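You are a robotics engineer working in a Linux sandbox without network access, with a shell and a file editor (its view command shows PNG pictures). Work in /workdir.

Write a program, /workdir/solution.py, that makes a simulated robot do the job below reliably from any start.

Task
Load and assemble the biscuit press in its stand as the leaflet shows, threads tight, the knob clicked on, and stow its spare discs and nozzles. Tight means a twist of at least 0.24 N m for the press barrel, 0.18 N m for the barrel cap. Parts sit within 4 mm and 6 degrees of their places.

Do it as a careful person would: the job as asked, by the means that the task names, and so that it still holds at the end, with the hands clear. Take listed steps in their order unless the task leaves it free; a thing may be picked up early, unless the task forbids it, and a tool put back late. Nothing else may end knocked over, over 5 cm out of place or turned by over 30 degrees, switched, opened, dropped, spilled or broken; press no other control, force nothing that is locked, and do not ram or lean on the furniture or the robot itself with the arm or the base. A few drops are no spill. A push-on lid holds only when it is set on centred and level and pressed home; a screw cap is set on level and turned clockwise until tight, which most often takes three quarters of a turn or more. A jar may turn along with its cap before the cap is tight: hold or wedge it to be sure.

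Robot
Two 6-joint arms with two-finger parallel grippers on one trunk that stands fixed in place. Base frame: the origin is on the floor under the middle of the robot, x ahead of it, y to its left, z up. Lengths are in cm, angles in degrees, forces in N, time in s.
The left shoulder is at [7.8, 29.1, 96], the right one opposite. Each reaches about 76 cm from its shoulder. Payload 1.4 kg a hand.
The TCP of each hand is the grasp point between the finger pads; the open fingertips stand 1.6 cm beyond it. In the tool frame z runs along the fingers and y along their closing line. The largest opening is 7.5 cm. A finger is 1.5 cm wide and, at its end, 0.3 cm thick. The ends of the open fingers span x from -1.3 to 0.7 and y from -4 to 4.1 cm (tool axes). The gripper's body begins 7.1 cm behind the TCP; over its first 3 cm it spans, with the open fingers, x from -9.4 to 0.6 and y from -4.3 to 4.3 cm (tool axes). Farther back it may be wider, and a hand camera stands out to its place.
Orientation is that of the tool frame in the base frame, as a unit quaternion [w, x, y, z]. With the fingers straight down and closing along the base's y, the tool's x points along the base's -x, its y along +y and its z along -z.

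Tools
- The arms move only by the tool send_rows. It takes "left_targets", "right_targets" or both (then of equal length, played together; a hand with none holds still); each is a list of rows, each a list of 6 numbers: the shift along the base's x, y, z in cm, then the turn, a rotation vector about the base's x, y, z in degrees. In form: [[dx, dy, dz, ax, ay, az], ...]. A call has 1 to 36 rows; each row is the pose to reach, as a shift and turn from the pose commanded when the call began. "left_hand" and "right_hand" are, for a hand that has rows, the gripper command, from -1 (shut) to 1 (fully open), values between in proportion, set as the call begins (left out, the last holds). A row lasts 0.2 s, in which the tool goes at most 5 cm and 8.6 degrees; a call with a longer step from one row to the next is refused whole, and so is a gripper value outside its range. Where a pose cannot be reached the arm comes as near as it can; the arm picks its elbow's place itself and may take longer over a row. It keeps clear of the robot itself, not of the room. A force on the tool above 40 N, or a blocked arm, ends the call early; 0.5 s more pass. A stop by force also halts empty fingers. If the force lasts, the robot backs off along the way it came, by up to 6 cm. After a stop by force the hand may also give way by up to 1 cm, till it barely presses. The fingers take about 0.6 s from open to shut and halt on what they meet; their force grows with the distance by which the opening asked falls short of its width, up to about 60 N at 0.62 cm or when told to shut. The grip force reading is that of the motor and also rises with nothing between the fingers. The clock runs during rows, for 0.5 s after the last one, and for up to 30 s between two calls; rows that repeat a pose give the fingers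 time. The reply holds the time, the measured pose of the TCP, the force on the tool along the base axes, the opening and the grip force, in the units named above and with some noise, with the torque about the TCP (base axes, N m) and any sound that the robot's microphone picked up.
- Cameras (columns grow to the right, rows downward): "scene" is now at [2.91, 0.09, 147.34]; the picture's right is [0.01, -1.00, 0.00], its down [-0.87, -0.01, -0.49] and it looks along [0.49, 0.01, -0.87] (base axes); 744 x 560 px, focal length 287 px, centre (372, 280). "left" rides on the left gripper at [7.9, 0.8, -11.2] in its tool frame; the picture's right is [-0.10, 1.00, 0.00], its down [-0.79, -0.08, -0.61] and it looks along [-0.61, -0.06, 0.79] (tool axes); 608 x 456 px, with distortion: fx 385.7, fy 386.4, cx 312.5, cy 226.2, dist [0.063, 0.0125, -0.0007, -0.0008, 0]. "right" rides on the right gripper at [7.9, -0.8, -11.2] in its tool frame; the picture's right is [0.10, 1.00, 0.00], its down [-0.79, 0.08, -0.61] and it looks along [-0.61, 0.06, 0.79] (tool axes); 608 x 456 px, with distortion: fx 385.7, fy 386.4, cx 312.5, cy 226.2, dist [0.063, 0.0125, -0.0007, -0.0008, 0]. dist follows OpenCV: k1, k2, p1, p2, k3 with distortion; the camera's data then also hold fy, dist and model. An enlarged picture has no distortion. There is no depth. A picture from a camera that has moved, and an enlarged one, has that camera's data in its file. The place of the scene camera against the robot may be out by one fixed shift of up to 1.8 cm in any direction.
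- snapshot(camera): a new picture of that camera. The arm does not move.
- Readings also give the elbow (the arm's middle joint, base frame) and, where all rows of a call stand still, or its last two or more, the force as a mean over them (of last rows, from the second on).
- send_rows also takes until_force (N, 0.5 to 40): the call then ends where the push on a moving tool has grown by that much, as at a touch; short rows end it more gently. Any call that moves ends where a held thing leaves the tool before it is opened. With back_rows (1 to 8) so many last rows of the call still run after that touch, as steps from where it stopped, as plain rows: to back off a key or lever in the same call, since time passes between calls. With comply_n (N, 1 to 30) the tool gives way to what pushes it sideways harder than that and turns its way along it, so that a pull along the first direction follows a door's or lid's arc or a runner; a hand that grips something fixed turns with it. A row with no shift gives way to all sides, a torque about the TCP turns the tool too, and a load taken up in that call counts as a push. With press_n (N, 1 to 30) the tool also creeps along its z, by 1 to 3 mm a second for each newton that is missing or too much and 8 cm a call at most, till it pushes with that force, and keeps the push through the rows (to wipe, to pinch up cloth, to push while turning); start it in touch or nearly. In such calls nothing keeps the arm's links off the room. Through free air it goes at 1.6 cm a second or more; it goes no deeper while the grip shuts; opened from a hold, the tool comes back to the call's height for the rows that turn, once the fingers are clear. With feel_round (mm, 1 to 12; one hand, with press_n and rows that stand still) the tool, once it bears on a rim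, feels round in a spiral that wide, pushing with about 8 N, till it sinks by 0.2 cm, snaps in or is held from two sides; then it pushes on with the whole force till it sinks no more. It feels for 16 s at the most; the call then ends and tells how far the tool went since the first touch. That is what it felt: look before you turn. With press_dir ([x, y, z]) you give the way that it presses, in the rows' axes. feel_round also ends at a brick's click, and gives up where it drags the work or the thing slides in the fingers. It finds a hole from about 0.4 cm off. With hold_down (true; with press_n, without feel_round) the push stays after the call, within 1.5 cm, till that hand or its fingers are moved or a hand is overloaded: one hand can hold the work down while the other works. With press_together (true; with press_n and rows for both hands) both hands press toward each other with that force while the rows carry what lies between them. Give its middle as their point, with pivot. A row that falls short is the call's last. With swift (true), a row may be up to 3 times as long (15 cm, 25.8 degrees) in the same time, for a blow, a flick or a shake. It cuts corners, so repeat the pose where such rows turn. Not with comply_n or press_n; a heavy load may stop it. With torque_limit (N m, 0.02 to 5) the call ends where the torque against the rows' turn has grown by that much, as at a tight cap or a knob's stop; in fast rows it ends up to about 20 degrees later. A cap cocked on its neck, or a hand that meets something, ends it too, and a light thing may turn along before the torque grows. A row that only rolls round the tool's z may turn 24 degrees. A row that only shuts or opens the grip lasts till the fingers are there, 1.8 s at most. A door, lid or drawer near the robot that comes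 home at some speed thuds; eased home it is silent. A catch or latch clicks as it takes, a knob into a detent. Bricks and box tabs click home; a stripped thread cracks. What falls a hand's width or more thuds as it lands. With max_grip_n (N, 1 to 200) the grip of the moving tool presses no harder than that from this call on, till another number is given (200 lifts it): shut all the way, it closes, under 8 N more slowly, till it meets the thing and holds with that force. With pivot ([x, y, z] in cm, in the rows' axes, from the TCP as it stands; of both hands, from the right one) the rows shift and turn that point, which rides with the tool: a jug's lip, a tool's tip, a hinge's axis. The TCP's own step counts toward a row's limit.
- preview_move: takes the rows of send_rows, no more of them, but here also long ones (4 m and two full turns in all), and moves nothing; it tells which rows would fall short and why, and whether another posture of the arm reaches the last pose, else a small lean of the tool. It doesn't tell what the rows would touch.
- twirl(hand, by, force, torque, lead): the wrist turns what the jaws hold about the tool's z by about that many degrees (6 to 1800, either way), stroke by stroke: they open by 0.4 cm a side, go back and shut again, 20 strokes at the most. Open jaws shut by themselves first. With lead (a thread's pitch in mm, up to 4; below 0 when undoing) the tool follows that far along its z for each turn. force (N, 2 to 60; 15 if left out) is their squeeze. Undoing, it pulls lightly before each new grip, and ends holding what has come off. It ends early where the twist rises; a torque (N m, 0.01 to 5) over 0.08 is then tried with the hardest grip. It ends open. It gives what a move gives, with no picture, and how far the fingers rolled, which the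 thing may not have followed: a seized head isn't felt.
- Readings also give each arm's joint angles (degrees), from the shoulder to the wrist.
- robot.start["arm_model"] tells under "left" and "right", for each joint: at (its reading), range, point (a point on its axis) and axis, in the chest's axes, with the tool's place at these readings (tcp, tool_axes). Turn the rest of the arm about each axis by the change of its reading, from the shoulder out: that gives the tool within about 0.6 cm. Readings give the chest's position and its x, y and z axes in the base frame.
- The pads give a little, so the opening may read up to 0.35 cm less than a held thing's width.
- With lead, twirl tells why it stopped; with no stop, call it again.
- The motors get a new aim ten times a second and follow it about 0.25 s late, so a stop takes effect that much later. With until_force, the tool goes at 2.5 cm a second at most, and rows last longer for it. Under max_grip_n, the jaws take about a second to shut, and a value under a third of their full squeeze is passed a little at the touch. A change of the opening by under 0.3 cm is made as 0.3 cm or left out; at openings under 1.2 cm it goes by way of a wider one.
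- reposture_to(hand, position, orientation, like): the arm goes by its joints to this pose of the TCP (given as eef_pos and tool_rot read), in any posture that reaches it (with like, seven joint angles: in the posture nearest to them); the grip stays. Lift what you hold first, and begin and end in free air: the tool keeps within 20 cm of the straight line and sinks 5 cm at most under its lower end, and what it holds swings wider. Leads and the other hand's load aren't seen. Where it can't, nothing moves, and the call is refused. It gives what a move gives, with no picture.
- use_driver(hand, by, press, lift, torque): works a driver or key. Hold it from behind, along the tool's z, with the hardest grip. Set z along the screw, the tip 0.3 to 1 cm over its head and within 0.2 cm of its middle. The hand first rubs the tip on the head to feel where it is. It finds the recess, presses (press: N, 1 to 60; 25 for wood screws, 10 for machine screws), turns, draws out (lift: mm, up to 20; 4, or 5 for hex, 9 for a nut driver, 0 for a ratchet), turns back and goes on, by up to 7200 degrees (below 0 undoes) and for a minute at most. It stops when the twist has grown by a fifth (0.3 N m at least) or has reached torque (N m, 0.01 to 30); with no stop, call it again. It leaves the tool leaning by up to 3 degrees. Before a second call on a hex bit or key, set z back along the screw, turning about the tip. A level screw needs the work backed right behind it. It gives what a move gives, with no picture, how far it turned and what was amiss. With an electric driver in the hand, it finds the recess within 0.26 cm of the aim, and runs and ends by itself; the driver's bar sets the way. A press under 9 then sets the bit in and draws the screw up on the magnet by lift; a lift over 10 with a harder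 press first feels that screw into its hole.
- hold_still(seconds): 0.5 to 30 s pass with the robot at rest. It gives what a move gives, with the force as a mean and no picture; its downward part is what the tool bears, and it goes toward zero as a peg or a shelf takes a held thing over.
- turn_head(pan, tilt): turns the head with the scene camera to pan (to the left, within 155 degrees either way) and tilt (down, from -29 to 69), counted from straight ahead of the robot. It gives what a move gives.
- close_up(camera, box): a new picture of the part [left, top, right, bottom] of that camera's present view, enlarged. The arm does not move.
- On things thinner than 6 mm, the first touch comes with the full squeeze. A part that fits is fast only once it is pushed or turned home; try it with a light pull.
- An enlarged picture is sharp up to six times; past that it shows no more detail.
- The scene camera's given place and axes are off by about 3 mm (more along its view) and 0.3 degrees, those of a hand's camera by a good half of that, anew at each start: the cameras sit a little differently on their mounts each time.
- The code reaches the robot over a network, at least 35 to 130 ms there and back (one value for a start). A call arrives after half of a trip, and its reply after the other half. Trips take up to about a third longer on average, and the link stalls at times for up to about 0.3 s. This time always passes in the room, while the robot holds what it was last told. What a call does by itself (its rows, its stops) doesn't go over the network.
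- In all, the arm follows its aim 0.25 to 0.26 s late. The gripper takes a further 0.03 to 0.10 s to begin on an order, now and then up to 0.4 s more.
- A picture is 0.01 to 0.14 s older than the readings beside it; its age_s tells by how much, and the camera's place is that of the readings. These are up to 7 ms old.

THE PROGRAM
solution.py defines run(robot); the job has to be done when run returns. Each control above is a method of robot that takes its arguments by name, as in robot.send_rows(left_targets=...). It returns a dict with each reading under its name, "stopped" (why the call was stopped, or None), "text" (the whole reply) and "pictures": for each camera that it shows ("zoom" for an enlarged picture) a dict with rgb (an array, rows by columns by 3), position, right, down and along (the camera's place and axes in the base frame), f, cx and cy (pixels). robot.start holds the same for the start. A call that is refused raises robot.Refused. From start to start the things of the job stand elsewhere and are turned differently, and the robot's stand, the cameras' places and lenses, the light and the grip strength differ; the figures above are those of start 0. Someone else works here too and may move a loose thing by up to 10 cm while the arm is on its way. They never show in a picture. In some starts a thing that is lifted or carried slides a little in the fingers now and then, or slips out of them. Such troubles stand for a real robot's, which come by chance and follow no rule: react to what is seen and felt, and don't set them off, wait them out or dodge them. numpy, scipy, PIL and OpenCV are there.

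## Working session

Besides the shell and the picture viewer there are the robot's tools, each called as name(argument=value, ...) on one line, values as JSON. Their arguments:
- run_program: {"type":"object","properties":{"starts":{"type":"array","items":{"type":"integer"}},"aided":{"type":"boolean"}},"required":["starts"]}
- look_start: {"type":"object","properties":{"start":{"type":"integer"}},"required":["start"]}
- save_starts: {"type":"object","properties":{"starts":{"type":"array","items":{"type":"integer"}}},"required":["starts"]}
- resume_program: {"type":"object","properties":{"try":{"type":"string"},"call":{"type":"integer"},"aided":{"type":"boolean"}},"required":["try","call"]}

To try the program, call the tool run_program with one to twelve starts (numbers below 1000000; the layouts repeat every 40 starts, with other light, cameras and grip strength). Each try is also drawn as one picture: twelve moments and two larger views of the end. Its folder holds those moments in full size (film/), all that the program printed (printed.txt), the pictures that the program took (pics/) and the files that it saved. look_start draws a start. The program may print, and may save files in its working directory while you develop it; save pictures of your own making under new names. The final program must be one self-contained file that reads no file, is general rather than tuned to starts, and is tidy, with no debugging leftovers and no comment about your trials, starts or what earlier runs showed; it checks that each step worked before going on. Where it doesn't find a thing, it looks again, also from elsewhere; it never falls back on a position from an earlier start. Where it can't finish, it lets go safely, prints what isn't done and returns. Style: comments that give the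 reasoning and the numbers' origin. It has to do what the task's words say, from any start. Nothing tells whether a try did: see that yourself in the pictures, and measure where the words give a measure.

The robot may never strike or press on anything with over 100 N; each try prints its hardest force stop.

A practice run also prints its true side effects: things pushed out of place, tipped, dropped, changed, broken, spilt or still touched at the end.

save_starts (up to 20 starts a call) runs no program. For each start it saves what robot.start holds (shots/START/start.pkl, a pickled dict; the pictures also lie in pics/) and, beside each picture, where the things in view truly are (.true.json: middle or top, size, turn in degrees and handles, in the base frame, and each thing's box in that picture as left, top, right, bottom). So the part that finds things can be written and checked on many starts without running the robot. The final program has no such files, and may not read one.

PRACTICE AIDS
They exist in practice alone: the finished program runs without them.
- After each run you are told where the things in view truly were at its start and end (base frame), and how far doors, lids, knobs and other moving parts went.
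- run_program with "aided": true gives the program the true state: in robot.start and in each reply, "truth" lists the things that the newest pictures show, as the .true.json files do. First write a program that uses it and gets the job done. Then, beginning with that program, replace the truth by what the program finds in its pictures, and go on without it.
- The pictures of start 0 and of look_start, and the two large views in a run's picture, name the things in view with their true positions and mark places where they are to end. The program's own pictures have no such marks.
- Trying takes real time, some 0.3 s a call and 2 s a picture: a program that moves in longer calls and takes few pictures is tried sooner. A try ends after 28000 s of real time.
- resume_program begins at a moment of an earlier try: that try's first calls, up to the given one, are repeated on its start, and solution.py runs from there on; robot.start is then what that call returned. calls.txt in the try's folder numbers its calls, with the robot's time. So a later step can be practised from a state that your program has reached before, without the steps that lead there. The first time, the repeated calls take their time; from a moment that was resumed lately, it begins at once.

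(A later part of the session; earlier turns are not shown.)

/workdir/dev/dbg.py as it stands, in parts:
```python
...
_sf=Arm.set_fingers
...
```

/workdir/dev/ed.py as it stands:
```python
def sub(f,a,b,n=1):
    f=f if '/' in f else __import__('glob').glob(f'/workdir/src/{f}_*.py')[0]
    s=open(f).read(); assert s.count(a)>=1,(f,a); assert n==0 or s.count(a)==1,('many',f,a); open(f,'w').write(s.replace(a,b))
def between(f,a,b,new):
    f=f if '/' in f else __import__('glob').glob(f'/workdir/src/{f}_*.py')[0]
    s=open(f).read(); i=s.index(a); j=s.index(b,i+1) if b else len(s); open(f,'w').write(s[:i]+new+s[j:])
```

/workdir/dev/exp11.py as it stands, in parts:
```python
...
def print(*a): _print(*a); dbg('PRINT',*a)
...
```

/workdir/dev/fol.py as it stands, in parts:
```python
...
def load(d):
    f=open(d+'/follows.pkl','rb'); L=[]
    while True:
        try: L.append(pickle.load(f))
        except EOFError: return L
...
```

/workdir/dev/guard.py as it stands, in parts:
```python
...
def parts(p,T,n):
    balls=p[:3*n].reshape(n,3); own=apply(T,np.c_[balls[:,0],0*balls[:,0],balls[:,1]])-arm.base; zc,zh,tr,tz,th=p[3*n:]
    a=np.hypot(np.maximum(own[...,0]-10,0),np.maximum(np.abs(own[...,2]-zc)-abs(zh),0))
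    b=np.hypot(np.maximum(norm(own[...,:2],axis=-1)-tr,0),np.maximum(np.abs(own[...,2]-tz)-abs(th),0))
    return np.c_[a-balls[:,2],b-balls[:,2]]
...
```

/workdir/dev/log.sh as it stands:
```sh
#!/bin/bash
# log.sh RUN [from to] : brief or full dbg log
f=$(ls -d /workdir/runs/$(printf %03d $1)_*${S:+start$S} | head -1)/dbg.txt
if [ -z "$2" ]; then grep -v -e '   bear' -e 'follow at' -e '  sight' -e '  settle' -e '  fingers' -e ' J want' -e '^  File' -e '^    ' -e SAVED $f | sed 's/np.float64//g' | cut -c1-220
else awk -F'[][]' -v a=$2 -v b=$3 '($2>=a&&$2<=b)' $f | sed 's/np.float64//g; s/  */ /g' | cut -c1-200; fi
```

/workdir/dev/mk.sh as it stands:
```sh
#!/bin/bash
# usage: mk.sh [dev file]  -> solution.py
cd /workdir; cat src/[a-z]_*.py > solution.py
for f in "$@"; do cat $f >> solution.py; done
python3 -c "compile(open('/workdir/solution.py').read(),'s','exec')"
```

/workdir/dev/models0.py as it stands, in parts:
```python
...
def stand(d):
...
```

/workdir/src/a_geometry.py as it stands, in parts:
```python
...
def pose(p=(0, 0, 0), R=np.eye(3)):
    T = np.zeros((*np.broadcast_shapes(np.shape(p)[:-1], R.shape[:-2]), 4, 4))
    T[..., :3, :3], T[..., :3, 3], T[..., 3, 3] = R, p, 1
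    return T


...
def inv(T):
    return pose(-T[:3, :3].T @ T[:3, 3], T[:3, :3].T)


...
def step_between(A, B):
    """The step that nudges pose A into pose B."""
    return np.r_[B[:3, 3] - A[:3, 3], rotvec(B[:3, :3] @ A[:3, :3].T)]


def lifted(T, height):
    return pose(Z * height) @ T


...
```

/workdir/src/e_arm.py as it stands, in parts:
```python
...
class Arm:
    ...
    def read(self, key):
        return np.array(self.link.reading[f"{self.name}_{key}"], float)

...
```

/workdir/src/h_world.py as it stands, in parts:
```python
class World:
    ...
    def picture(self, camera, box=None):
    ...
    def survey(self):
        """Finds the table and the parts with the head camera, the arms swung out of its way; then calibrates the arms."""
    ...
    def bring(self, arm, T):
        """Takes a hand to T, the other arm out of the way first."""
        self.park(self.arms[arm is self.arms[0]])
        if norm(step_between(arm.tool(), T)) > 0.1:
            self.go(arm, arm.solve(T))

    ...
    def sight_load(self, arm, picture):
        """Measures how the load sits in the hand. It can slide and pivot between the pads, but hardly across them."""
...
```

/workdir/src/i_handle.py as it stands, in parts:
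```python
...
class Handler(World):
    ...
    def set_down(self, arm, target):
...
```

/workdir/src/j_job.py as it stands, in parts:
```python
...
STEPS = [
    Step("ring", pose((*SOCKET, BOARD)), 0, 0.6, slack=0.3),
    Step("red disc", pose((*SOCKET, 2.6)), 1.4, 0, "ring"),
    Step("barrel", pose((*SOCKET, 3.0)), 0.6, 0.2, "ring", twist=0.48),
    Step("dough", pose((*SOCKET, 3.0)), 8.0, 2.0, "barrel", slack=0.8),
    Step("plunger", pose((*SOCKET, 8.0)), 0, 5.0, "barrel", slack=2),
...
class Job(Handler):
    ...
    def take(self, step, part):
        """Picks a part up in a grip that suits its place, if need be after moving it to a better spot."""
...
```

```bash
cd /workdir && for r in runs/04[2-9]_* runs/05*; do f=$r/dbg.txt; [ -f $f ] && grep -H -E "fingers 0 -> (2\.[2-9]|3\.[0-3])" $f | awk -v r=$r '{print r,$1,$5,$6}' | awk '$4<22' | tr '\n' ';'; done; echo; ls dev/exp1[2-9].py; grep -l dough dev/exp*.py; cat dev/exp16.py | head -40
```

```text
runs/042_start5 runs/042_start5/dbg.txt:[277] 2.83 5.0;runs/042_start5 runs/042_start5/dbg.txt:[672] 2.37 21.5;runs/042_start5 runs/042_start5/dbg.txt:[784] 2.37 21.5;runs/046_start12 runs/046_start12/dbg.txt:[291] 2.74 6.6;runs/046_start4 runs/046_start4/dbg.txt:[220] 2.86 5.1;runs/049_start19 runs/049_start19/dbg.txt:[212] 2.9 3.9;runs/049_start2 runs/049_start2/dbg.txt:[230] 2.86 5.1;runs/049_start3 runs/049_start3/dbg.txt:[266] 3.01 2.9;runs/049_start3 runs/049_start3/dbg.txt:[326] 3.06 3.0;runs/049_start3 runs/049_start3/dbg.txt:[781] 2.41 21.6;runs/049_start3 runs/049_start3/dbg.txt:[808] 2.39 20.7;runs/049_start38 runs/049_start38/dbg.txt:[327] 3.04 2.6;runs/049_start4 runs/049_start4/dbg.txt:[239] 3.06 2.3;runs/049_start4 runs/049_start4/dbg.txt:[569] 2.38 21.3;runs/049_start8 runs/049_start8/dbg.txt:[203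] 2.83 5.4;runs/050_start0 runs/050_start0/dbg.txt:[242] 2.77 7.1;runs/050_start17 runs/050_start17/dbg.txt:[246] 2.89 4.3;runs/050_start19 runs/050_start19/dbg.txt:[242] 2.9 4.4;runs/050_start22 runs/050_start22/dbg.txt:[309] 3.0 3.1;runs/050_start31 runs/050_start31/dbg.txt:[240] 2.92 4.5;runs/050_start31 runs/050_start31/dbg.txt:[628] 2.37 21.7;runs/050_start38 runs/050_start38/dbg.txt:[324] 2.79 6.4;runs/052_start1 runs/052_start1/dbg.txt:[366] 2.92 4.3;runs/052_start6 runs/052_start6/dbg.txt:[332] 2.29 20.3;runs/052_start6 runs/052_start6/dbg.txt:[382] 2.45 3.2;runs/052_start6 runs/052_start6/dbg.txt:[437] 2.42 3.7;runs/052_start6 runs/052_start6/dbg.txt:[488] 2.42 4.5;runs/052_start6 runs/052_start6/dbg.txt:[540] 2.39 4.3;runs/052_start6 runs/052_start6/dbg.txt:[590] 2.39 4.3;runs/052_start7 runs/052_start7/dbg.txt:[317] 3.07 2.9;runs/052_start7 runs/052_start7/dbg.txt:[366] 3.02 2.7;runs/052_start7 runs/052_start7/dbg.txt:[388] 3.07 2.2;runs/052_start7 runs/052_start7/dbg.txt:[419] 2.73 7.1;runs/052_start7 runs/052_start7/dbg.txt:[441] 2.68 6.9;
dev/exp12.py
dev/exp13.py
dev/exp14.py
dev/exp15.py
dev/exp16.py
dev/exp17.py
dev/exp18.py
dev/exp19.py
dev/exp1.py
dev/exp11.py
dev/exp16.py
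dev/exp18.py
def run(robot):
    w=W[0]=Job(robot)
    try: w.survey()
    except Failure as e: dbg('FAIL',e)
    save(w,'survey')
    near=[p for p in w.parts.values() if p.name in('dough','first nozzle','second nozzle') and (p.pose is None or p.middle[0]<19.5)]
    if not near: return
    for a in w.arms: w.calibrate(a)
    save(w,'cal')
    p=near[0]
    try:
        if p.pose is None: w.find(p); save(w,'found')
        dbg(p.name,p.middle,[a.error for a in w.arms])
        grips,c,_=rim_grips(p,60); tools=((p.pose@likenesses(p)[:36:2])[:,None]@grips[c==0]).reshape(-1,4,4)
        arm=w.arms[1]; w.go(arm,arm.solve(pose((30,-15,92),about(2,0)@DOWN))); q=arm.solve(tools); out=[]
        for T,qq in zip(tools,q):
            if np.isnan(qq).any() or np.minimum(qq-LOWEST,HIGHEST-qq).min()<2: continue
            g=w.room.clearance(arm,qq[None],hand_balls(4),[])[0]
            if g<-9: continue
            start=arm.chain(arm.aim)[2]; rows=[step_between(start,t).tolist() for t in arm.chain(np.linspace(arm.aim,qq,9)[1:])[2]]
            r=robot.preview_move(right_targets=rows); out.append((qq,g,r['text']))
        pickle.dump(out,open('prev.pkl','wb'))
        JV[0]=True
        _pl=Arm.play
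        def pl(self,*a,**k):
            r=_pl(self,*a,**k); dbg('   T',[l for l in r['text'].split('\n') if not l.startswith(('left_','right_','chest','head','t:'))],self.read('contact_force')); return r
        Arm.play=pl
        w.take([s for s in STEPS if s.name==p.name][0],p)
    except Exception: dbg(traceback.format_exc())
```

```bash
cd /workdir && for r in 035 036 037 038; do echo == $r; cut -c1-200 runs/${r}_start1/dbg.txt | grep -v -e settle -e sight | tail -22; done; ls runs/052_start6 | head -30
```

```text
== 035
== 036
== 037
== 038
calls.txt
dbg.txt
end.png
film
film.png
follows.pkl
ov
pics
printed.txt
solution.py
state_120.pkl
state_156.pkl
state_19.pkl
state_320.pkl
state_53.pkl
state_88.pklcut: runs/035_start1/dbg.txt: No such file or directory
cut: runs/036_start1/dbg.txt: No such file or directory
cut: runs/037_start1/dbg.txt: No such file or directory
cut: runs/038_start1/dbg.txt: No such file or directory
```

```bash
cd /workdir && cat dev/exp18.py; ls runs/037_start1; cut -c1-200 runs/037_start1/printed.txt | tail -20; sed -n '330,334p' runs/052_start6/calls.txt | cut -c1-260; S=6 dev/log.sh 52 322 345; python3 - <<'E'
import json,glob
f=glob.glob('/workdir/shots/1/pics/*scene*.true.json')[0]
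for t in json.load(open(f)) if isinstance(json.load(open(f)),list) else json.load(open(f)).get('things'):
    if 'dough' in t['name']: print(t)
E
```

```text
def run(robot):
    w=Job(robot); w.room.table=40.0; arm=w.arms[0]; w.arms[1].follow(np.linspace(w.arms[1].joints,PARKED,4)[1:])
    def prev(tag,qs):
        Q=np.vstack([np.linspace(arm.aim,qs[0],9)[1:-1],qs]); start=arm.chain(arm.aim)[2]
        try: print(tag,robot.preview_move(left_targets=[step_between(start,t).tolist() for t in arm.chain(Q)[2]])['text'][:420])
        except Exception as e: print(tag,e)
    prev('dough',np.array([[56.67,25,100,58,80.66,55.63],[56.67,30.72,104.37,51.37,80.66,55.63],[57.11,33.32,106.84,46.24,80.63,56.07],[57.56,36.35,108.76,41.24,80.6,56.52]]))
    prev('barrel',np.array([[-10.58,45,109.98,70,25.01,36.75],[-10.58,54.47,109.98,67.51,25.01,36.75],[-10.58,57.76,108.84,65.37,25.01,36.75],[-10.58,59.32,108.22,64.43,25.01,36.75],[-10.58,62,107.22,62.43,25.01,36.75]]))
calls.txt
film
film.png
pics
printed.txt
solution.py
0 {'max_grip_n': 1} -> 3.28 1.1 None 643.8
0 {'max_grip_n': 4} -> 3.06 2.5 None 645.6
0 {'max_grip_n': 5} -> 3.06 2.6 None 646.7
0 {} -> 3.06 2.9 None 647.9
0.04 0.1 stopped in row 5 (left hand): the held thing left the tool; the commanded pose is now the measured one
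Traceback (most recent call last):
  File "solution.py", line 9, in run
    r=robot.send_rows(left_targets=[[0,0,4*k,0,0,0] for k in (1,2,3,2,1,0)]+still*25); r=robot.snapshot(camera='left'); print(r['left_opening'],r['left_finger_force'],r['stopped'],r['left_eef_pos'],[t
                                                                                                                              ~^^^^^^^^^^^^^^^^
KeyError: 'left_opening'
330 694.9 s snapshot
331 696.6 s send_rows
332 700.8 s send_rows
333 702.3 s send_rows
334 703.7 s send_rows
[322] find_missing [] 0.0s
[323] fingers 5.5 -> 5.55 0.1
[325] sight dough True sc 0.75 0.75/0.76 col 0.96 seen 23 cam [-0.03 -0.02 -0.18 0.38 -0.23 0. ] body [-0.06 -0.35 0.01 -0.33 0.2 -1.75]
[328] settle 3 calls, miss [-0.02 0.02 -0.22] [ 0.23 0.26 -0.16]
[330] sight dough True sc 0.76 0.76/0.76 col 0.97 seen 24 cam [-0.04 -0.04 0.12 0.31 -0.28 0. ] body [-0.08 -0.02 -0.01 -0.35 0.3 -1.45]
[331] settle 1 calls, miss [ 0.03 -0.08 -0. ] [-0.08 0.09 -0.11]
[332] fingers 0 -> 2.29 20.3
[332] PRINT At the dough: the fingers did not close on the dough.
[334] fingers 3.76 -> 3.78 0.1
[343] look_round {'stand': [50, 11, 75], 'drying': [44, -9, 74], 'saucer': [33, 7, 73], 'cap': [51, 32, 74], 'dough': None, 'plunge': [32, 41, 78], 'knob': [60, 38, 74], 'blue d': [42, -12, 76], 'yell
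[344] sight stand False sc 0.00 0.00/0.00 col 0.60 seen 0 cam [0. 0. 0. 0. 0. 0.] body [0. 0. 0. 0. 0. 0.]
{'name': 'chilled dough roll', 'centre': [32.7, 5.4, 75.9], 'size': [3.5, 3.5, 5.0], 'yaw': 81.0, 'tilt': 0, 'foot_top_z': [73.4, 78.4], 'box': [362, 306, 377, 327]}
```

```bash
cd /workdir && cat > dev/exp20.py <<'E'

def run(robot):
    w=W[0]=_Job(robot); w.survey(); part=w.parts['dough']; step=STEPS[3]
    mode=[None]
    def sf2(self,o,force=200):
        if o==0 and force==part.squeeze:
            out=[]
            for op,f in mode[0]:
                t=self.link.reading['t']; _sf(self,op,f); out.append(f"{op}/{f}: {self.opening:.2f} {float(self.read('finger_force')):.1f}N {self.link.reading['t']-t:.1f}s")
            print('  ',' | '.join(out))
        else: _sf(self,o,force)
    Arm.set_fingers=sf2
    A=[(3.8,200),(3.47,200),(3.14,200),(2.8,200)]; B=[(2.8,7)]; C=[(3.8,7),(3.3,7),(2.8,7)]
    for m in (A,A,C,C,B,B,A):
        mode[0]=m
        try:
            g,turn=w.take(step,part); arm=g.arm; h0=arm.hold.copy()
            w.bring(arm,lifted(w.stand.pose@step.seat,12)@turn@inv(arm.hold))
            ok=w.sight_load(arm,w.picture(arm.name)); print('   carried',ok,step_between(h0,arm.hold).round(2),arm.opening,arm.read('finger_force'))
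            w.set_down(arm,arm.taken_from)
        except Failure as e:
            print('FAIL',e); break
E
dev/mk.sh dev/dbg.py dev/exp11.py dev/exp20.py
```

```text
(no output)
```

run_program(starts=[6,7], aided=true)

```text
start 6: the program ran to its end; ended at 75 s after 36 calls; force stops 0; side effects: press dough is still touched; picture: runs/053_start6/film.png
truly, at the start (base frame, cm): press stand middle [49.6, 11.9, 74.9], turned -92.0 degrees; six-sided end ring middle [41.5, 34.6, 73.8], turned 179.0 degrees; pattern disc middle [43.9, -3.7, 75.4], turned -90.0 degrees; pattern disc middle [45.9, -11.0, 76.4], turned -90.0 degrees; pattern disc middle [41.5, -11.0, 76.4], turned -90.0 degrees; chilled dough roll middle [32.5, 8.6, 75.9], turned 115.0 degrees; plunger middle [31.6, 42.1, 77.6], turned -155.0 degrees; piping nozzle middle [49.6, -17.3, 74.9], turned -178.0 degrees; piping nozzle middle [54.1, -22.0, 74.9], turned -37.0 degrees; press barrel middle [41.0, 45.8, 75.3], turned 105.0 degrees; barrel cap middle [50.5, 33.2, 73.7], turned -45.0 degrees; plunger knob middle [59.3, 38.9, 74.4], turned -77.0 degrees; saucer middle [32.5, 8.6, 73.6], turned 115.0 degrees; pineapple biscuit middle [32.4, 58.6, 74.5], turned -70.0 degrees; pineapple biscuit middle [38.2, 58.6, 74.5], turned 170.0 degrees; drying block middle [43.8, -7.5, 74.4], turned -90.0 degrees
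truly, at the end (base frame, cm): press stand middle [49.6, 11.9, 74.9], turned -92.0 degrees; six-sided end ring middle [41.5, 34.6, 73.8], turned 179.0 degrees; pattern disc middle [43.9, -3.7, 75.4], turned -90.0 degrees; pattern disc middle [45.9, -11.0, 76.4], turned -90.0 degrees; pattern disc middle [41.5, -11.0, 76.4], turned -90.0 degrees; chilled dough roll middle [32.5, 8.7, 75.9], turned 119.0 degrees; plunger middle [31.6, 42.1, 77.6], turned -155.0 degrees; piping nozzle middle [49.6, -17.3, 74.9], turned -178.0 degrees; piping nozzle middle [54.1, -22.0, 74.9], turned -37.0 degrees; press barrel middle [41.0, 45.8, 75.3], turned 105.0 degrees; barrel cap middle [50.5, 33.2, 73.7], turned -45.0 degrees; plunger knob middle [59.3, 38.9, 74.4], turned -77.0 degrees; saucer middle [32.5, 8.6, 73.6], turned 115.0 degrees; drying block middle [43.8, -7.5, 74.4], turned -90.0 degrees; leaflet middle [66.9, 4.8, 86.3], turned -88.0 degrees
FAIL the left arm was stopped: stopped in row 2 (left hand): the held thing left the tool; the commanded pose is now the measured one

start 7: the program ran to its end; ended at 71 s after 35 calls; force stops 0; side effects: press dough is still touched; picture: runs/053_start7/film.png
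truly, at the start (base frame, cm): press stand middle [49.6, 3.5, 74.9], turned -91.0 degrees; six-sided end ring middle [55.8, 27.7, 73.8], turned 41.0 degrees; pattern disc middle [50.8, -16.9, 75.4], turned -81.0 degrees; chilled dough roll middle [35.9, 13.0, 75.9], turned 89.0 degrees; plunger middle [36.9, 31.5, 77.6], turned -122.0 degrees; piping nozzle middle [36.1, 3.4, 74.9], turned 84.0 degrees; piping nozzle middle [36.7, -26.3, 74.9], turned 90.0 degrees; press barrel middle [39.6, 22.4, 75.3], turned 15.0 degrees; barrel cap middle [49.1, 39.6, 73.7], turned -122.0 degrees; plunger knob middle [39.7, 44.5, 74.4], turned 19.0 degrees; drying block middle [51.4, -20.7, 74.4], turned -81.0 degrees; saucer middle [35.9, 13.0, 73.6], turned 89.0 degrees; leaflet middle [67.7, -2.8, 86.3], turned -91.0 degrees; pineapple biscuit middle [37.4, 53.6, 74.5], turned -70.0 degrees; pineapple biscuit middle [43.2, 53.6, 74.5], turned 170.0 degrees
truly, at the end (base frame, cm): press stand middle [49.6, 3.5, 74.9], turned -91.0 degrees; six-sided end ring middle [55.8, 27.7, 73.8], turned 41.0 degrees; pattern disc middle [50.8, -16.9, 75.4], turned -81.0 degrees; pattern disc middle [53.9, -23.8, 76.4], turned -81.0 degrees; pattern disc middle [49.6, -24.5, 76.4], turned -81.0 degrees; chilled dough roll middle [35.8, 13.1, 75.9], turned 83.0 degrees; plunger middle [36.9, 31.5, 77.6], turned -122.0 degrees; piping nozzle middle [36.1, 3.4, 74.9], turned 84.0 degrees; piping nozzle middle [36.7, -26.3, 74.9], turned 90.0 degrees; press barrel middle [39.6, 22.4, 75.3], turned 15.0 degrees; barrel cap middle [49.1, 39.6, 73.7], turned -122.0 degrees; plunger knob middle [39.7, 44.5, 74.4], turned 19.0 degrees; saucer middle [35.9, 13.0, 73.6], turned 89.0 degrees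; leaflet middle [67.7, -2.8, 86.3], turned -91.0 degrees; drying block middle [51.4, -20.7, 74.4], turned -81.0 degrees; pineapple biscuit middle [37.4, 53.6, 74.5], turned -70.0 degrees
FAIL the left arm was stopped: stopped in row 3 (left hand): the held thing left the tool; the commanded pose is now the measured one
```

```bash
cd /workdir && for s in 6 7; do cat runs/053_start$s/printed.txt | cut -c1-250; S=$s dev/log.sh 53 26 40; done
```

```text
FAIL the left arm was stopped: stopped in row 2 (left hand): the held thing left the tool; the commanded pose is now the measured one
[26] sight dough True sc 0.74 0.74/0.73 col 0.95 seen 23 cam [0.08 0.02 0.05 0. 0.3 0. ] body [-0.03 -0.03 -0. -0. -0.26 -0.33]
[32] settle 6 calls, miss [0.06 0.03 0.07] [ 0.34 -0.45 -0.23]
[35] TEXT send_rows stopped in row 2 (left hand): the held thing left the tool; the commanded pose is now the measured one ["left joints allow a turn about the tool's z of: [180.0, -60.0]", 'stopped i
[36] PRINT FAIL the left arm was stopped: stopped in row 2 (left hand): the held thing left the tool; the commanded pose is now the measured one
FAIL the left arm was stopped: stopped in row 3 (left hand): the held thing left the tool; the commanded pose is now the measured one
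[27] sight dough True sc 0.80 0.80/0.80 col 0.96 seen 23 cam [-0.03 0.04 0.1 -0.02 0.05 0. ] body [-0.05 -0.03 -0.01 0.02 -0.07 -0.21]
[30] settle 3 calls, miss [-0.01 -0.08 -0.02] [ 0.13 -0.09 -0.52]
[34] TEXT send_rows stopped in row 3 (left hand): the held thing left the tool; the commanded pose is now the measured one ["left joints allow a turn about the tool's z of: [170.0, -70.0]", 'stopped i
[35] PRINT FAIL the left arm was stopped: stopped in row 3 (left hand): the held thing left the tool; the commanded pose is now the measured one
```

```bash
cd /workdir && python3 - <<'E'
exec(open('/workdir/dev/ed.py').read())
f='/workdir/dev/exp20.py'
sub(f,"""t=self.link.reading['t']; _sf(self,op,f); out.append(f"{op}/{f}: ""","""t=self.link.reading['t']; st=''
                try: _sf(self,op,f)
                except Stopped: st='STOP'
                out.append(f"{st} {op}/{f}: """)
sub(f,"(A,A,C,C,B,B,A)","(B,B,C,C,D,D,A,A,B)")
sub(f,"C=[(3.8,7)","D=[(3.7,200),(2.8,200)]; C=[(3.8,7)")
E
dev/mk.sh dev/dbg.py dev/exp11.py dev/exp20.py
```

```text
(no output)
```

run_program(starts=[7], aided=true)

```text
start 7: the program ran to its end; ended at 76 s after 33 calls; force stops 0; side effects: none; picture: runs/054_start7/film.png
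truly, at the start (base frame, cm): press stand middle [49.6, 3.5, 74.9], turned -91.0 degrees; six-sided end ring middle [55.8, 27.7, 73.8], turned 41.0 degrees; pattern disc middle [50.8, -16.9, 75.4], turned -81.0 degrees; chilled dough roll middle [35.9, 13.0, 75.9], turned 89.0 degrees; plunger middle [36.9, 31.5, 77.6], turned -122.0 degrees; piping nozzle middle [36.1, 3.4, 74.9], turned 84.0 degrees; piping nozzle middle [36.7, -26.3, 74.9], turned 90.0 degrees; press barrel middle [39.6, 22.4, 75.3], turned 15.0 degrees; barrel cap middle [49.1, 39.6, 73.7], turned -122.0 degrees; plunger knob middle [39.7, 44.5, 74.4], turned 19.0 degrees; drying block middle [51.4, -20.7, 74.4], turned -81.0 degrees; saucer middle [35.9, 13.0, 73.6], turned 89.0 degrees; leaflet middle [67.7, -2.8, 86.3], turned -91.0 degrees; pineapple biscuit middle [37.4, 53.6, 74.5], turned -70.0 degrees; pineapple biscuit middle [43.2, 53.6, 74.5], turned 170.0 degrees
truly, at the end (base frame, cm): press stand middle [49.6, 3.5, 74.9], turned -91.0 degrees; six-sided end ring middle [55.8, 27.7, 73.8], turned 41.0 degrees; pattern disc middle [50.8, -16.9, 75.4], turned -81.0 degrees; pattern disc middle [53.9, -23.8, 76.4], turned -81.0 degrees; pattern disc middle [49.6, -24.5, 76.4], turned -81.0 degrees; chilled dough roll middle [49.9, 9.3, 77.7], turned -77.0 degrees; plunger middle [36.9, 31.5, 77.6], turned -122.0 degrees; piping nozzle middle [36.1, 3.4, 74.9], turned 84.0 degrees; piping nozzle middle [36.7, -26.3, 74.9], turned 90.0 degrees; press barrel middle [39.6, 22.4, 75.3], turned 15.0 degrees; barrel cap middle [49.1, 39.6, 73.7], turned -122.0 degrees; plunger knob middle [39.7, 44.5, 74.4], turned 19.0 degrees; leaflet middle [67.7, -2.8, 86.3], turned -91.0 degrees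; saucer middle [35.9, 13.0, 73.6], turned 89.0 degrees; drying block middle [51.4, -20.7, 74.4], turned -81.0 degrees
    2.8/7: 2.91 4.0N 2.6s
FAIL the left arm was stopped: stopped in row 30 (left hand): the held thing left the tool; the commanded pose is now the measured one
```

```bash
cd /workdir && cat runs/054_start7/printed.txt | cut -c1-250
```

```text
    2.8/7: 2.91 4.0N 2.6s
FAIL the left arm was stopped: stopped in row 30 (left hand): the held thing left the tool; the commanded pose is now the measured one
```

```bash
cd /workdir && for r in 042_start5 046_start12 046_start4 049_start19 049_start2 049_start3 049_start38 049_start4 049_start8 050_start0 050_start17 050_start19 050_start22 050_start31 050_start38 052_start1 052_start7; do echo "== $r"; awk '/fingers 0 -> (2\.[6-9]|3\.[0-3])/{print $1,"GRIP",$5,$6; n=0} /sight_load dough/{n++; if(n<=2){s=$0; sub(/.*body/,"",s); gsub(/  +/," ",s); print "   ",$1,$4,$6,s}} /held thing left/&&/TEXT/{print "   ",$1,"LEFT"} /DONE dough/{exit}' runs/$r/dbg.txt | cut -c1-110; done; sed -n '28,34p' runs/054_start7/calls.txt
```

```text
== 042_start5
[277] GRIP 2.83 5.0
    [280] True 0.33  [-0.22 0.16 -0.06 1.64 -0.42 0.01]
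    [282] True 0.33  [ 0.01 -0.01 -0.07 -0.54 0.62 0.02]
== 046_start12
[291] GRIP 2.74 6.6
    [294] True 0.34  [ 0.23 -0.21 -0.07 -0.04 0.35 -0.11]
    [301] True 0.33  [ 0.05 0.02 -0.06 -0.79 0.41 0.36]
== 046_start4
[220] GRIP 2.86 5.1
    [223] True 0.30  [-0.18 -0.01 -0.06 0.2 1.1 0.44]
    [225] True 0.35  [ 0.08 0.03 -0.1 -0.23 -0.37 -0.14]
== 049_start19
[212] GRIP 2.9 3.9
    [215] True 0.33  [-0.05 0.04 -0.09 0.27 -0.31 -0.13]
    [220] True 0.49  [-0.08 0.11 0.02 0.73 -0.67 -0.26]
== 049_start2
[230] GRIP 2.86 5.1
    [233] True 0.24  [-0.21 -0.04 -0.09 -0.13 0.27 0.11]
    [237] True 0.31  [ 0.14 0.04 -0.13 -0.38 0.25 0.11]
== 049_start3
[266] GRIP 3.01 2.9
    [269] True 0.41  [-0.19 -0.18 -0.24 -0.58 0.88 0.14]
    [277] True 0.43  [ 0.11 -0. 0.05 0.33 -0.85 -0.04]
[326] GRIP 3.06 3.0
    [329] True 0.33  [ 0.02 0.14 -0.14 0.76 -0.96 -0.35]
    [331] True 0.41  [ 0.04 0.02 -0.1 -0.28 0.51 0.17]
    [337] LEFT
== 049_start38
[327] GRIP 3.04 2.6
    [330] True 0.58  [-0.06 0.01 -0.45 -1.36 -0.09 0.82]
    [335] True 0.55  [-0.03 0.09 -0.15 0.96 -0.02 -0.61]
== 049_start4
[239] GRIP 3.06 2.3
    [242] True 0.32  [-0.02 0.42 -0.32 2.04 1.11 0.08]
    [246] True 0.32  [ 0.07 -0.23 0.14 -1.6 -0.6 0.01]
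== 049_start8
[203] GRIP 2.83 5.4
    [206] True 0.40  [ 0.26 -0.02 -0.02 -0.57 -0.74 0.01]
    [208] True 0.27  [-0.01 0.02 -0.03 0.75 -0.46 -0.02]
== 050_start0
[242] GRIP 2.77 7.1
    [245] True 0.25  [-0.03 0.36 -0.44 2.17 1.07 0.03]
    [249] True 0.35  [ 0.05 -0.19 0.09 -1.82 -0.25 -0.02]
== 050_start17
[246] GRIP 2.89 4.3
    [248] LEFT
== 050_start19
[242] GRIP 2.9 4.4
    [245] True 0.43  [ 0.05 -0.11 0.05 0.4 0.26 -0.01]
    [254] True 0.53  [ 0.04 -0.01 0.01 0.07 0.19 -0. ]
== 050_start22
    [154] LEFT
[309] GRIP 3.0 3.1
    [312] True 0.39  [ 0.06 -0.08 -0.15 -0.12 -0.69 -0. ]
    [314] True 0.39  [ 0.08 -0.05 -0. -0.5 -0.84 -0.01]
== 050_start31
[240] GRIP 2.92 4.5
    [243] True 0.39  [-0.16 0.2 -0.06 0.9 -0.1 -0. ]
    [246] True 0.34  [-0.03 -0.01 -0.01 -0.1 0.6 -0.01]
== 050_start38
[324] GRIP 2.79 6.4
    [327] True 0.36  [ 0.17 -0.22 -0.02 0.18 0.04 -0. ]
    [336] True 0.33  [ 0.06 0.05 -0.05 -0.34 0.14 -0.01]
== 052_start1
[366] GRIP 2.92 4.3
== 052_start7
[317] GRIP 3.07 2.9
    [319] LEFT
[366] GRIP 3.02 2.7
    [369] True 0.54  [ 0.09 -0.26 0.11 0.29 -0.73 0.3 ]
[388] GRIP 3.07 2.2
    [390] LEFT
[419] GRIP 2.73 7.1
    [422] True 0.63  [-0.03 -0.18 -0.28 -1.19 -0.16 -0.64]
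[441] GRIP 2.68 6.9
    [444] True 0.53  [-0.03 0.15 -0.07 1.29 0.12 0.01]
    [451] True 0.43  [-0.04 0.08 -0.01 1.16 0.36 0.39]
28 61.7 s send_rows
29 63.2 s send_rows
30 65.8 s send_rows
31 68.3 s send_rows
32 75.1 s send_rows
33 75.9 s reposture_to
```

```bash
cd /workdir && python3 - <<'E'
exec(open('/workdir/dev/ed.py').read())
f='/workdir/dev/exp20.py'
sub(f,"(B,B,C,C,D,D,A,A,B)","[B]*7")
sub(f,"B=[(2.8,7)]","B=[(2.62,7)]")
E
dev/mk.sh dev/dbg.py dev/exp11.py dev/exp20.py; grep -h "held thing left" runs/052_start7/printed.txt runs/050_start17/printed.txt runs/050_start22/printed.txt runs/049_start3/printed.txt | cut -c1-90; grep -e DROP runs/052_start7/dbg.txt; sed -n '317,320p;388,391p' runs/052_start7/calls.txt
```

```text
At the dough: the left arm was stopped: stopped in row 30 (left hand): the held thing left
At the dough: the left arm was stopped: stopped in row 18 (left hand): the held thing left
At the dough: the left arm was stopped: stopped in row 12 (left hand): the held thing left
At the barrel: the right arm was stopped: stopped in row 10 (right hand): the held thing l
At the plunger: the left arm was stopped: stopped in row 7 (left hand): the held thing lef
At the dough: the right arm was stopped: stopped in row 7 (right hand): the held thing lef
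[34] DROP ring at [53.4 25.5 76.6]
[99] DROP red disc at [ 54.8 -13.8  80. ]
[485] DROP plunger at [51.  13.5 87.6]
317 671.6 s send_rows
318 674.2 s send_rows
319 682.0 s send_rows
320 682.8 s reposture_to
388 858.4 s send_rows
389 861.0 s send_rows
390 866.3 s send_rows
391 867.0 s reposture_to
```

run_program(starts=[7,17], aided=true)

```text
start 7: the program ran to its end; ended at 340 s after 180 calls; force stops 0; side effects: press dough broken; picture: runs/055_start7/film.png
truly, at the start (base frame, cm): press stand middle [49.6, 3.5, 74.9], turned -91.0 degrees; six-sided end ring middle [55.8, 27.7, 73.8], turned 41.0 degrees; pattern disc middle [50.8, -16.9, 75.4], turned -81.0 degrees; chilled dough roll middle [35.9, 13.0, 75.9], turned 89.0 degrees; plunger middle [36.9, 31.5, 77.6], turned -122.0 degrees; piping nozzle middle [36.1, 3.4, 74.9], turned 84.0 degrees; piping nozzle middle [36.7, -26.3, 74.9], turned 90.0 degrees; press barrel middle [39.6, 22.4, 75.3], turned 15.0 degrees; barrel cap middle [49.1, 39.6, 73.7], turned -122.0 degrees; plunger knob middle [39.7, 44.5, 74.4], turned 19.0 degrees; drying block middle [51.4, -20.7, 74.4], turned -81.0 degrees; saucer middle [35.9, 13.0, 73.6], turned 89.0 degrees; leaflet middle [67.7, -2.8, 86.3], turned -91.0 degrees; pineapple biscuit middle [37.4, 53.6, 74.5], turned -70.0 degrees; pineapple biscuit middle [43.2, 53.6, 74.5], turned 170.0 degrees
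truly, at the end (base frame, cm): press stand middle [49.6, 3.5, 74.9], turned -91.0 degrees; six-sided end ring middle [55.8, 27.7, 73.8], turned 41.0 degrees; pattern disc middle [50.8, -16.9, 75.4], turned -81.0 degrees; pattern disc middle [53.9, -23.8, 76.4], turned -81.0 degrees; pattern disc middle [49.6, -24.5, 76.4], turned -81.0 degrees; chilled dough roll middle [35.9, 13.9, 75.9], turned 30.0 degrees; plunger middle [36.9, 31.5, 77.6], turned -122.0 degrees; piping nozzle middle [36.1, 3.4, 74.9], turned 84.0 degrees; piping nozzle middle [36.7, -26.3, 74.9], turned 90.0 degrees; press barrel middle [39.6, 22.4, 75.3], turned 15.0 degrees; barrel cap middle [49.1, 39.6, 73.7], turned -122.0 degrees; plunger knob middle [39.7, 44.5, 74.4], turned 19.0 degrees; saucer middle [35.9, 13.0, 73.6], turned 89.0 degrees; leaflet middle [67.7, -2.8, 86.3], turned -91.0 degrees; drying block middle [51.4, -20.7, 74.4], turned -81.0 degrees; pineapple biscuit middle [37.4, 53.6, 74.5], turned -70.0 degrees
    2.62/7: 2.73 7.8N 2.8s
   carried True [-0.06 -0.02 -0.07  0.47 -1.3  -0.14] 2.7 7.0
    2.62/7: 2.68 6.9N 2.9s
   carried True [ 0.08 -0.02 -0.09  0.37 -0.7  -0.25] 2.68 6.8
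   STOP 2.62/7: 2.55 7.9N 4.3s
   carried True [ 0.08  0.01 -0.2   0.03 -1.05 -0.54] 2.55 8.1
   STOP 2.62/7: 2.65 0.6N 3.9s
   carried False [0. 0. 0. 0. 0. 0.] 2.65 0.1
    2.62/7: 2.70 0.0N 3.3s
   carried False [0. 0. 0. 0. 0. 0.] 2.7 0.0
   STOP 2.62/7: 2.60 1.8N 3.5s
   carried False [0. 0. 0. 0. 0. 0.] 2.57 0.1
   STOP 2.62/7: 2.60 1.8N 3.5s
   carried False [0. 0. 0. 0. 0. 0.] 2.57 0.1

start 17: the program ran to its end; ended at 252 s after 117 calls; force stops 0; side effects: press dough broken; press dough is still touched; picture: runs/055_start17/film.png
truly, at the start (base frame, cm): press stand middle [46.7, 4.6, 74.9], turned -86.0 degrees; six-sided end ring middle [33.2, 21.9, 73.8], turned -89.0 degrees; pattern disc middle [40.2, -22.9, 76.4], turned -122.0 degrees; pattern disc middle [36.5, -20.6, 76.4], turned -122.0 degrees; chilled dough roll middle [31.9, 11.3, 75.9], turned 78.0 degrees; plunger middle [48.1, 40.4, 77.6], turned 128.0 degrees; piping nozzle middle [32.6, 1.3, 74.9], turned -123.0 degrees; piping nozzle middle [55.3, -1.0, 74.9], turned -13.0 degrees; press barrel middle [50.9, 30.1, 75.3], turned 11.0 degrees; barrel cap middle [33.0, 31.3, 73.7], turned 120.0 degrees; plunger knob middle [43.4, 20.7, 74.4], turned -95.0 degrees; saucer middle [31.9, 11.3, 73.6], turned 78.0 degrees; drying block middle [40.3, -18.8, 74.4], turned -122.0 degrees; pineapple biscuit middle [38.2, 53.6, 74.5], turned 170.0 degrees; pineapple biscuit middle [32.3, 53.6, 74.5], turned -70.0 degrees; leaflet middle [67.9, 4.0, 86.3], turned -90.0 degrees
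truly, at the end (base frame, cm): press stand middle [46.7, 4.6, 74.9], turned -86.0 degrees; six-sided end ring middle [33.2, 21.9, 73.8], turned -89.0 degrees; pattern disc middle [42.3, -15.6, 75.4], turned -122.0 degrees; pattern disc middle [40.2, -22.9, 76.4], turned -122.0 degrees; pattern disc middle [36.5, -20.6, 76.4], turned -122.0 degrees; chilled dough roll middle [32.0, 10.6, 75.9], turned 76.0 degrees; plunger middle [48.1, 40.4, 77.6], turned 128.0 degrees; piping nozzle middle [32.6, 1.3, 74.9], turned -123.0 degrees; piping nozzle middle [55.3, -1.0, 74.9], turned -13.0 degrees; press barrel middle [50.9, 30.1, 75.3], turned 11.0 degrees; barrel cap middle [33.0, 31.3, 73.7], turned 120.0 degrees; plunger knob middle [43.4, 20.7, 74.4], turned -95.0 degrees; saucer middle [32.0, 11.3, 73.6], turned 78.0 degrees; drying block middle [40.3, -18.8, 74.4], turned -122.0 degrees; leaflet middle [67.9, 4.0, 86.3], turned -90.0 degrees; pineapple biscuit middle [32.3, 53.6, 74.5], turned -70.0 degrees
    2.62/7: 2.81 6.7N 2.6s
   carried True [-0.03  0.01 -0.01 -0.06 -0.43  0.02] 2.78 6.7
    2.62/7: 2.78 6.3N 2.8s
   carried True [-0.08  0.   -0.    0.1  -0.21  0.27] 2.78 6.3
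    2.62/7: 2.75 11.1N 2.6s
   carried True [ 0.01  0.01  0.09  0.01 -1.86  0.05] 2.67 7.4
    2.62/7: 2.67 9.8N 2.6s
   carried True [ 0.17 -0.   -0.07 -0.06 -0.46 -0.5 ] 2.65 7.8
FAIL the left arm was stopped: stopped in row 6 (left hand): the held thing left the tool; the commanded pose is now the measured one
```

```bash
cd /workdir && cat runs/055_start{7,17}/printed.txt | cut -c1-200
```

```text
    2.62/7: 2.73 7.8N 2.8s
   carried True [-0.06 -0.02 -0.07  0.47 -1.3  -0.14] 2.7 7.0
    2.62/7: 2.68 6.9N 2.9s
   carried True [ 0.08 -0.02 -0.09  0.37 -0.7  -0.25] 2.68 6.8
   STOP 2.62/7: 2.55 7.9N 4.3s
   carried True [ 0.08  0.01 -0.2   0.03 -1.05 -0.54] 2.55 8.1
   STOP 2.62/7: 2.65 0.6N 3.9s
   carried False [0. 0. 0. 0. 0. 0.] 2.65 0.1
    2.62/7: 2.70 0.0N 3.3s
   carried False [0. 0. 0. 0. 0. 0.] 2.7 0.0
   STOP 2.62/7: 2.60 1.8N 3.5s
   carried False [0. 0. 0. 0. 0. 0.] 2.57 0.1
   STOP 2.62/7: 2.60 1.8N 3.5s
   carried False [0. 0. 0. 0. 0. 0.] 2.57 0.1
    2.62/7: 2.81 6.7N 2.6s
   carried True [-0.03  0.01 -0.01 -0.06 -0.43  0.02] 2.78 6.7
    2.62/7: 2.78 6.3N 2.8s
   carried True [-0.08  0.   -0.    0.1  -0.21  0.27] 2.78 6.3
    2.62/7: 2.75 11.1N 2.6s
   carried True [ 0.01  0.01  0.09  0.01 -1.86  0.05] 2.67 7.4
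    2.62/7: 2.67 9.8N 2.6s
   carried True [ 0.17 -0.   -0.07 -0.06 -0.46 -0.5 ] 2.65 7.8
FAIL the left arm was stopped: stopped in row 6 (left hand): the held thing left the tool; the commanded pose is now the measured one
```

```bash
cd /workdir && S=17 dev/log.sh 55 104 120; S=7 dev/log.sh 55 60 100 | grep -v "follow at" | cut -c1-170; ls runs/054_start7/film runs/054_start7/ov
```

```text
[104] take ('left', (0.0), 'tilt', (0.0)) 0.5s
[107] sight_load dough True sc 0.64 0.64/0.65 col 0.98 seen 25 cam [ 0. 0. -0. 0. -0. -0.] body [-0.01 -0.17 0.07 0.46 0.01 0.51]
[107] PRINT carried True [ 0.17 -0. -0.07 -0.06 -0.46 -0.5 ] 2.65 7.8
[110] sight_load dough True sc 0.72 0.72/0.72 col 0.97 seen 25 cam [ 0. -0. -0. -0. -0. -0.] body [-0. 0.02 0.05 -0.07 0.65 0.43]
[112] settle 2 calls, miss [-0.02 0.03 0.13] [-0.18 -0.13 0.36]
[113] follow at [30.9 10.49 74.96] miss [ 0.05 -0.04 0. -0.02 -0.05 0. ] F [-1.1 0.4 -0.3]
[114] follow at [30.88 10.51 74.67] miss [ 0.06 -0.05 -0.01 -0.16 -0.18 -0. ] F [-1.1 0. -0.3]
[115] follow at [30.88 10.43 74.58] miss [ 0.07 0.01 -0.2 0.09 0.06 0.1 ] F [-0.7 0.6 0.6]
[116] TEXT send_rows stopped in row 6 (left hand): the held thing left the tool; the commanded pose is now the measured one ["left joints allow a turn about the tool's z of: [20.0, -220.0]", 'stopped 
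[117] PRINT FAIL the left arm was stopped: stopped in row 6 (left hand): the held thing left the tool; the commanded pose is now the measured one
[61] settle 3 calls, miss [-0.13 0.04 0.09] [0.34 0.11 0.25]
[66] lower -0.1425368919172456 0.0s
[71] sight dough True sc 0.77 0.77/0.78 col 0.96 seen 22 cam [-0.02 -0.02 0.04 0.08 -0.1 -0.01] body [ 0.05 0.18 -0.01 -0.09 0.11 0.18]
[73] settle 2 calls, miss [-0.01 0.08 0.04] [ 0.29 0.22 -0.07]
[75] sight dough True sc 0.71 0.71/0.72 col 0.96 seen 23 cam [-0.04 0.03 0.06 0.06 -0.13 -0.01] body [-0.02 -0.09 -0.01 -0.06 0.13 -0.31]
[76] settle 1 calls, miss [ 0.01 -0.06 -0.07] [ 0.18 0.47 -0.37]
[77] TEXT send_rows stopped in row 3 (left hand): the held thing left the tool; the commanded pose is now the measured one ["left joints allow a turn about the tool's z o
[78] PRINT STOP 2.62/7: 2.55 7.9N 4.3s
[79] take ('left', (0.4), 'tilt', (8.0)) 0.4s
[81] sight_load dough True sc 0.72 0.72/0.71 col 0.96 seen 23 cam [-0. -0. -0. 0. -0. -0.] body [ 0.05 0.03 0.2 -0.69 0.77 0.55]
[81] PRINT carried True [ 0.08 0.01 -0.2 0.03 -1.05 -0.54] 2.55 8.1
[83] sight_load dough True sc 0.71 0.71/0.70 col 0.97 seen 23 cam [-0. 0. -0. 0. 0. -0.] body [-0. -0.01 0.05 -0.14 -0.02 0.55]
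[84] settle 1 calls, miss [ 0.04 -0.13 0.16] [-0.3 -0.07 -0.01]
[89] lower 0.045580988798363364 0.0s
[94] sight dough True sc 0.62 0.62/0.62 col 0.95 seen 23 cam [ 0.02 -0.03 0.06 0.12 0.08 -0.01] body [ 0.07 0.07 -0. -0.11 -0.07 0.49]
[96] settle 2 calls, miss [ 0.05 0.03 -0.21] [0.1 0.13 0.39]
[98] sight dough True sc 0.63 0.63/0.63 col 0.96 seen 23 cam [ 0.02 -0. 0.05 0.18 0.09 -0.01] body [-0. -0.08 -0. -0.18 -0.1 0.16]
[100] settle 2 calls, miss [-0.02 0.07 0.11] [0.23 0.02 0.01]
runs/054_start7/film:
00_0s.png
01_8s.png
02_9s.png
03_27s.png
04_36s.png
05_44s.png
06_50s.png
07_56s.png
08_62s.png
09_68s.png
10_75s.png
11_76s.png

runs/054_start7/ov:
0012.png
0012_1.pkl
0012_l.jpg
0014.png
0014_1.pkl
0014_l.jpg
0017.png
0017_1.pkl
0017_r.jpg
0019.png
0019_1.pkl
0019_r.jpg
0023.png
0023_0.pkl
0023_l.jpg
0027.png
0027_0.pkl
0027_l.jpg
```

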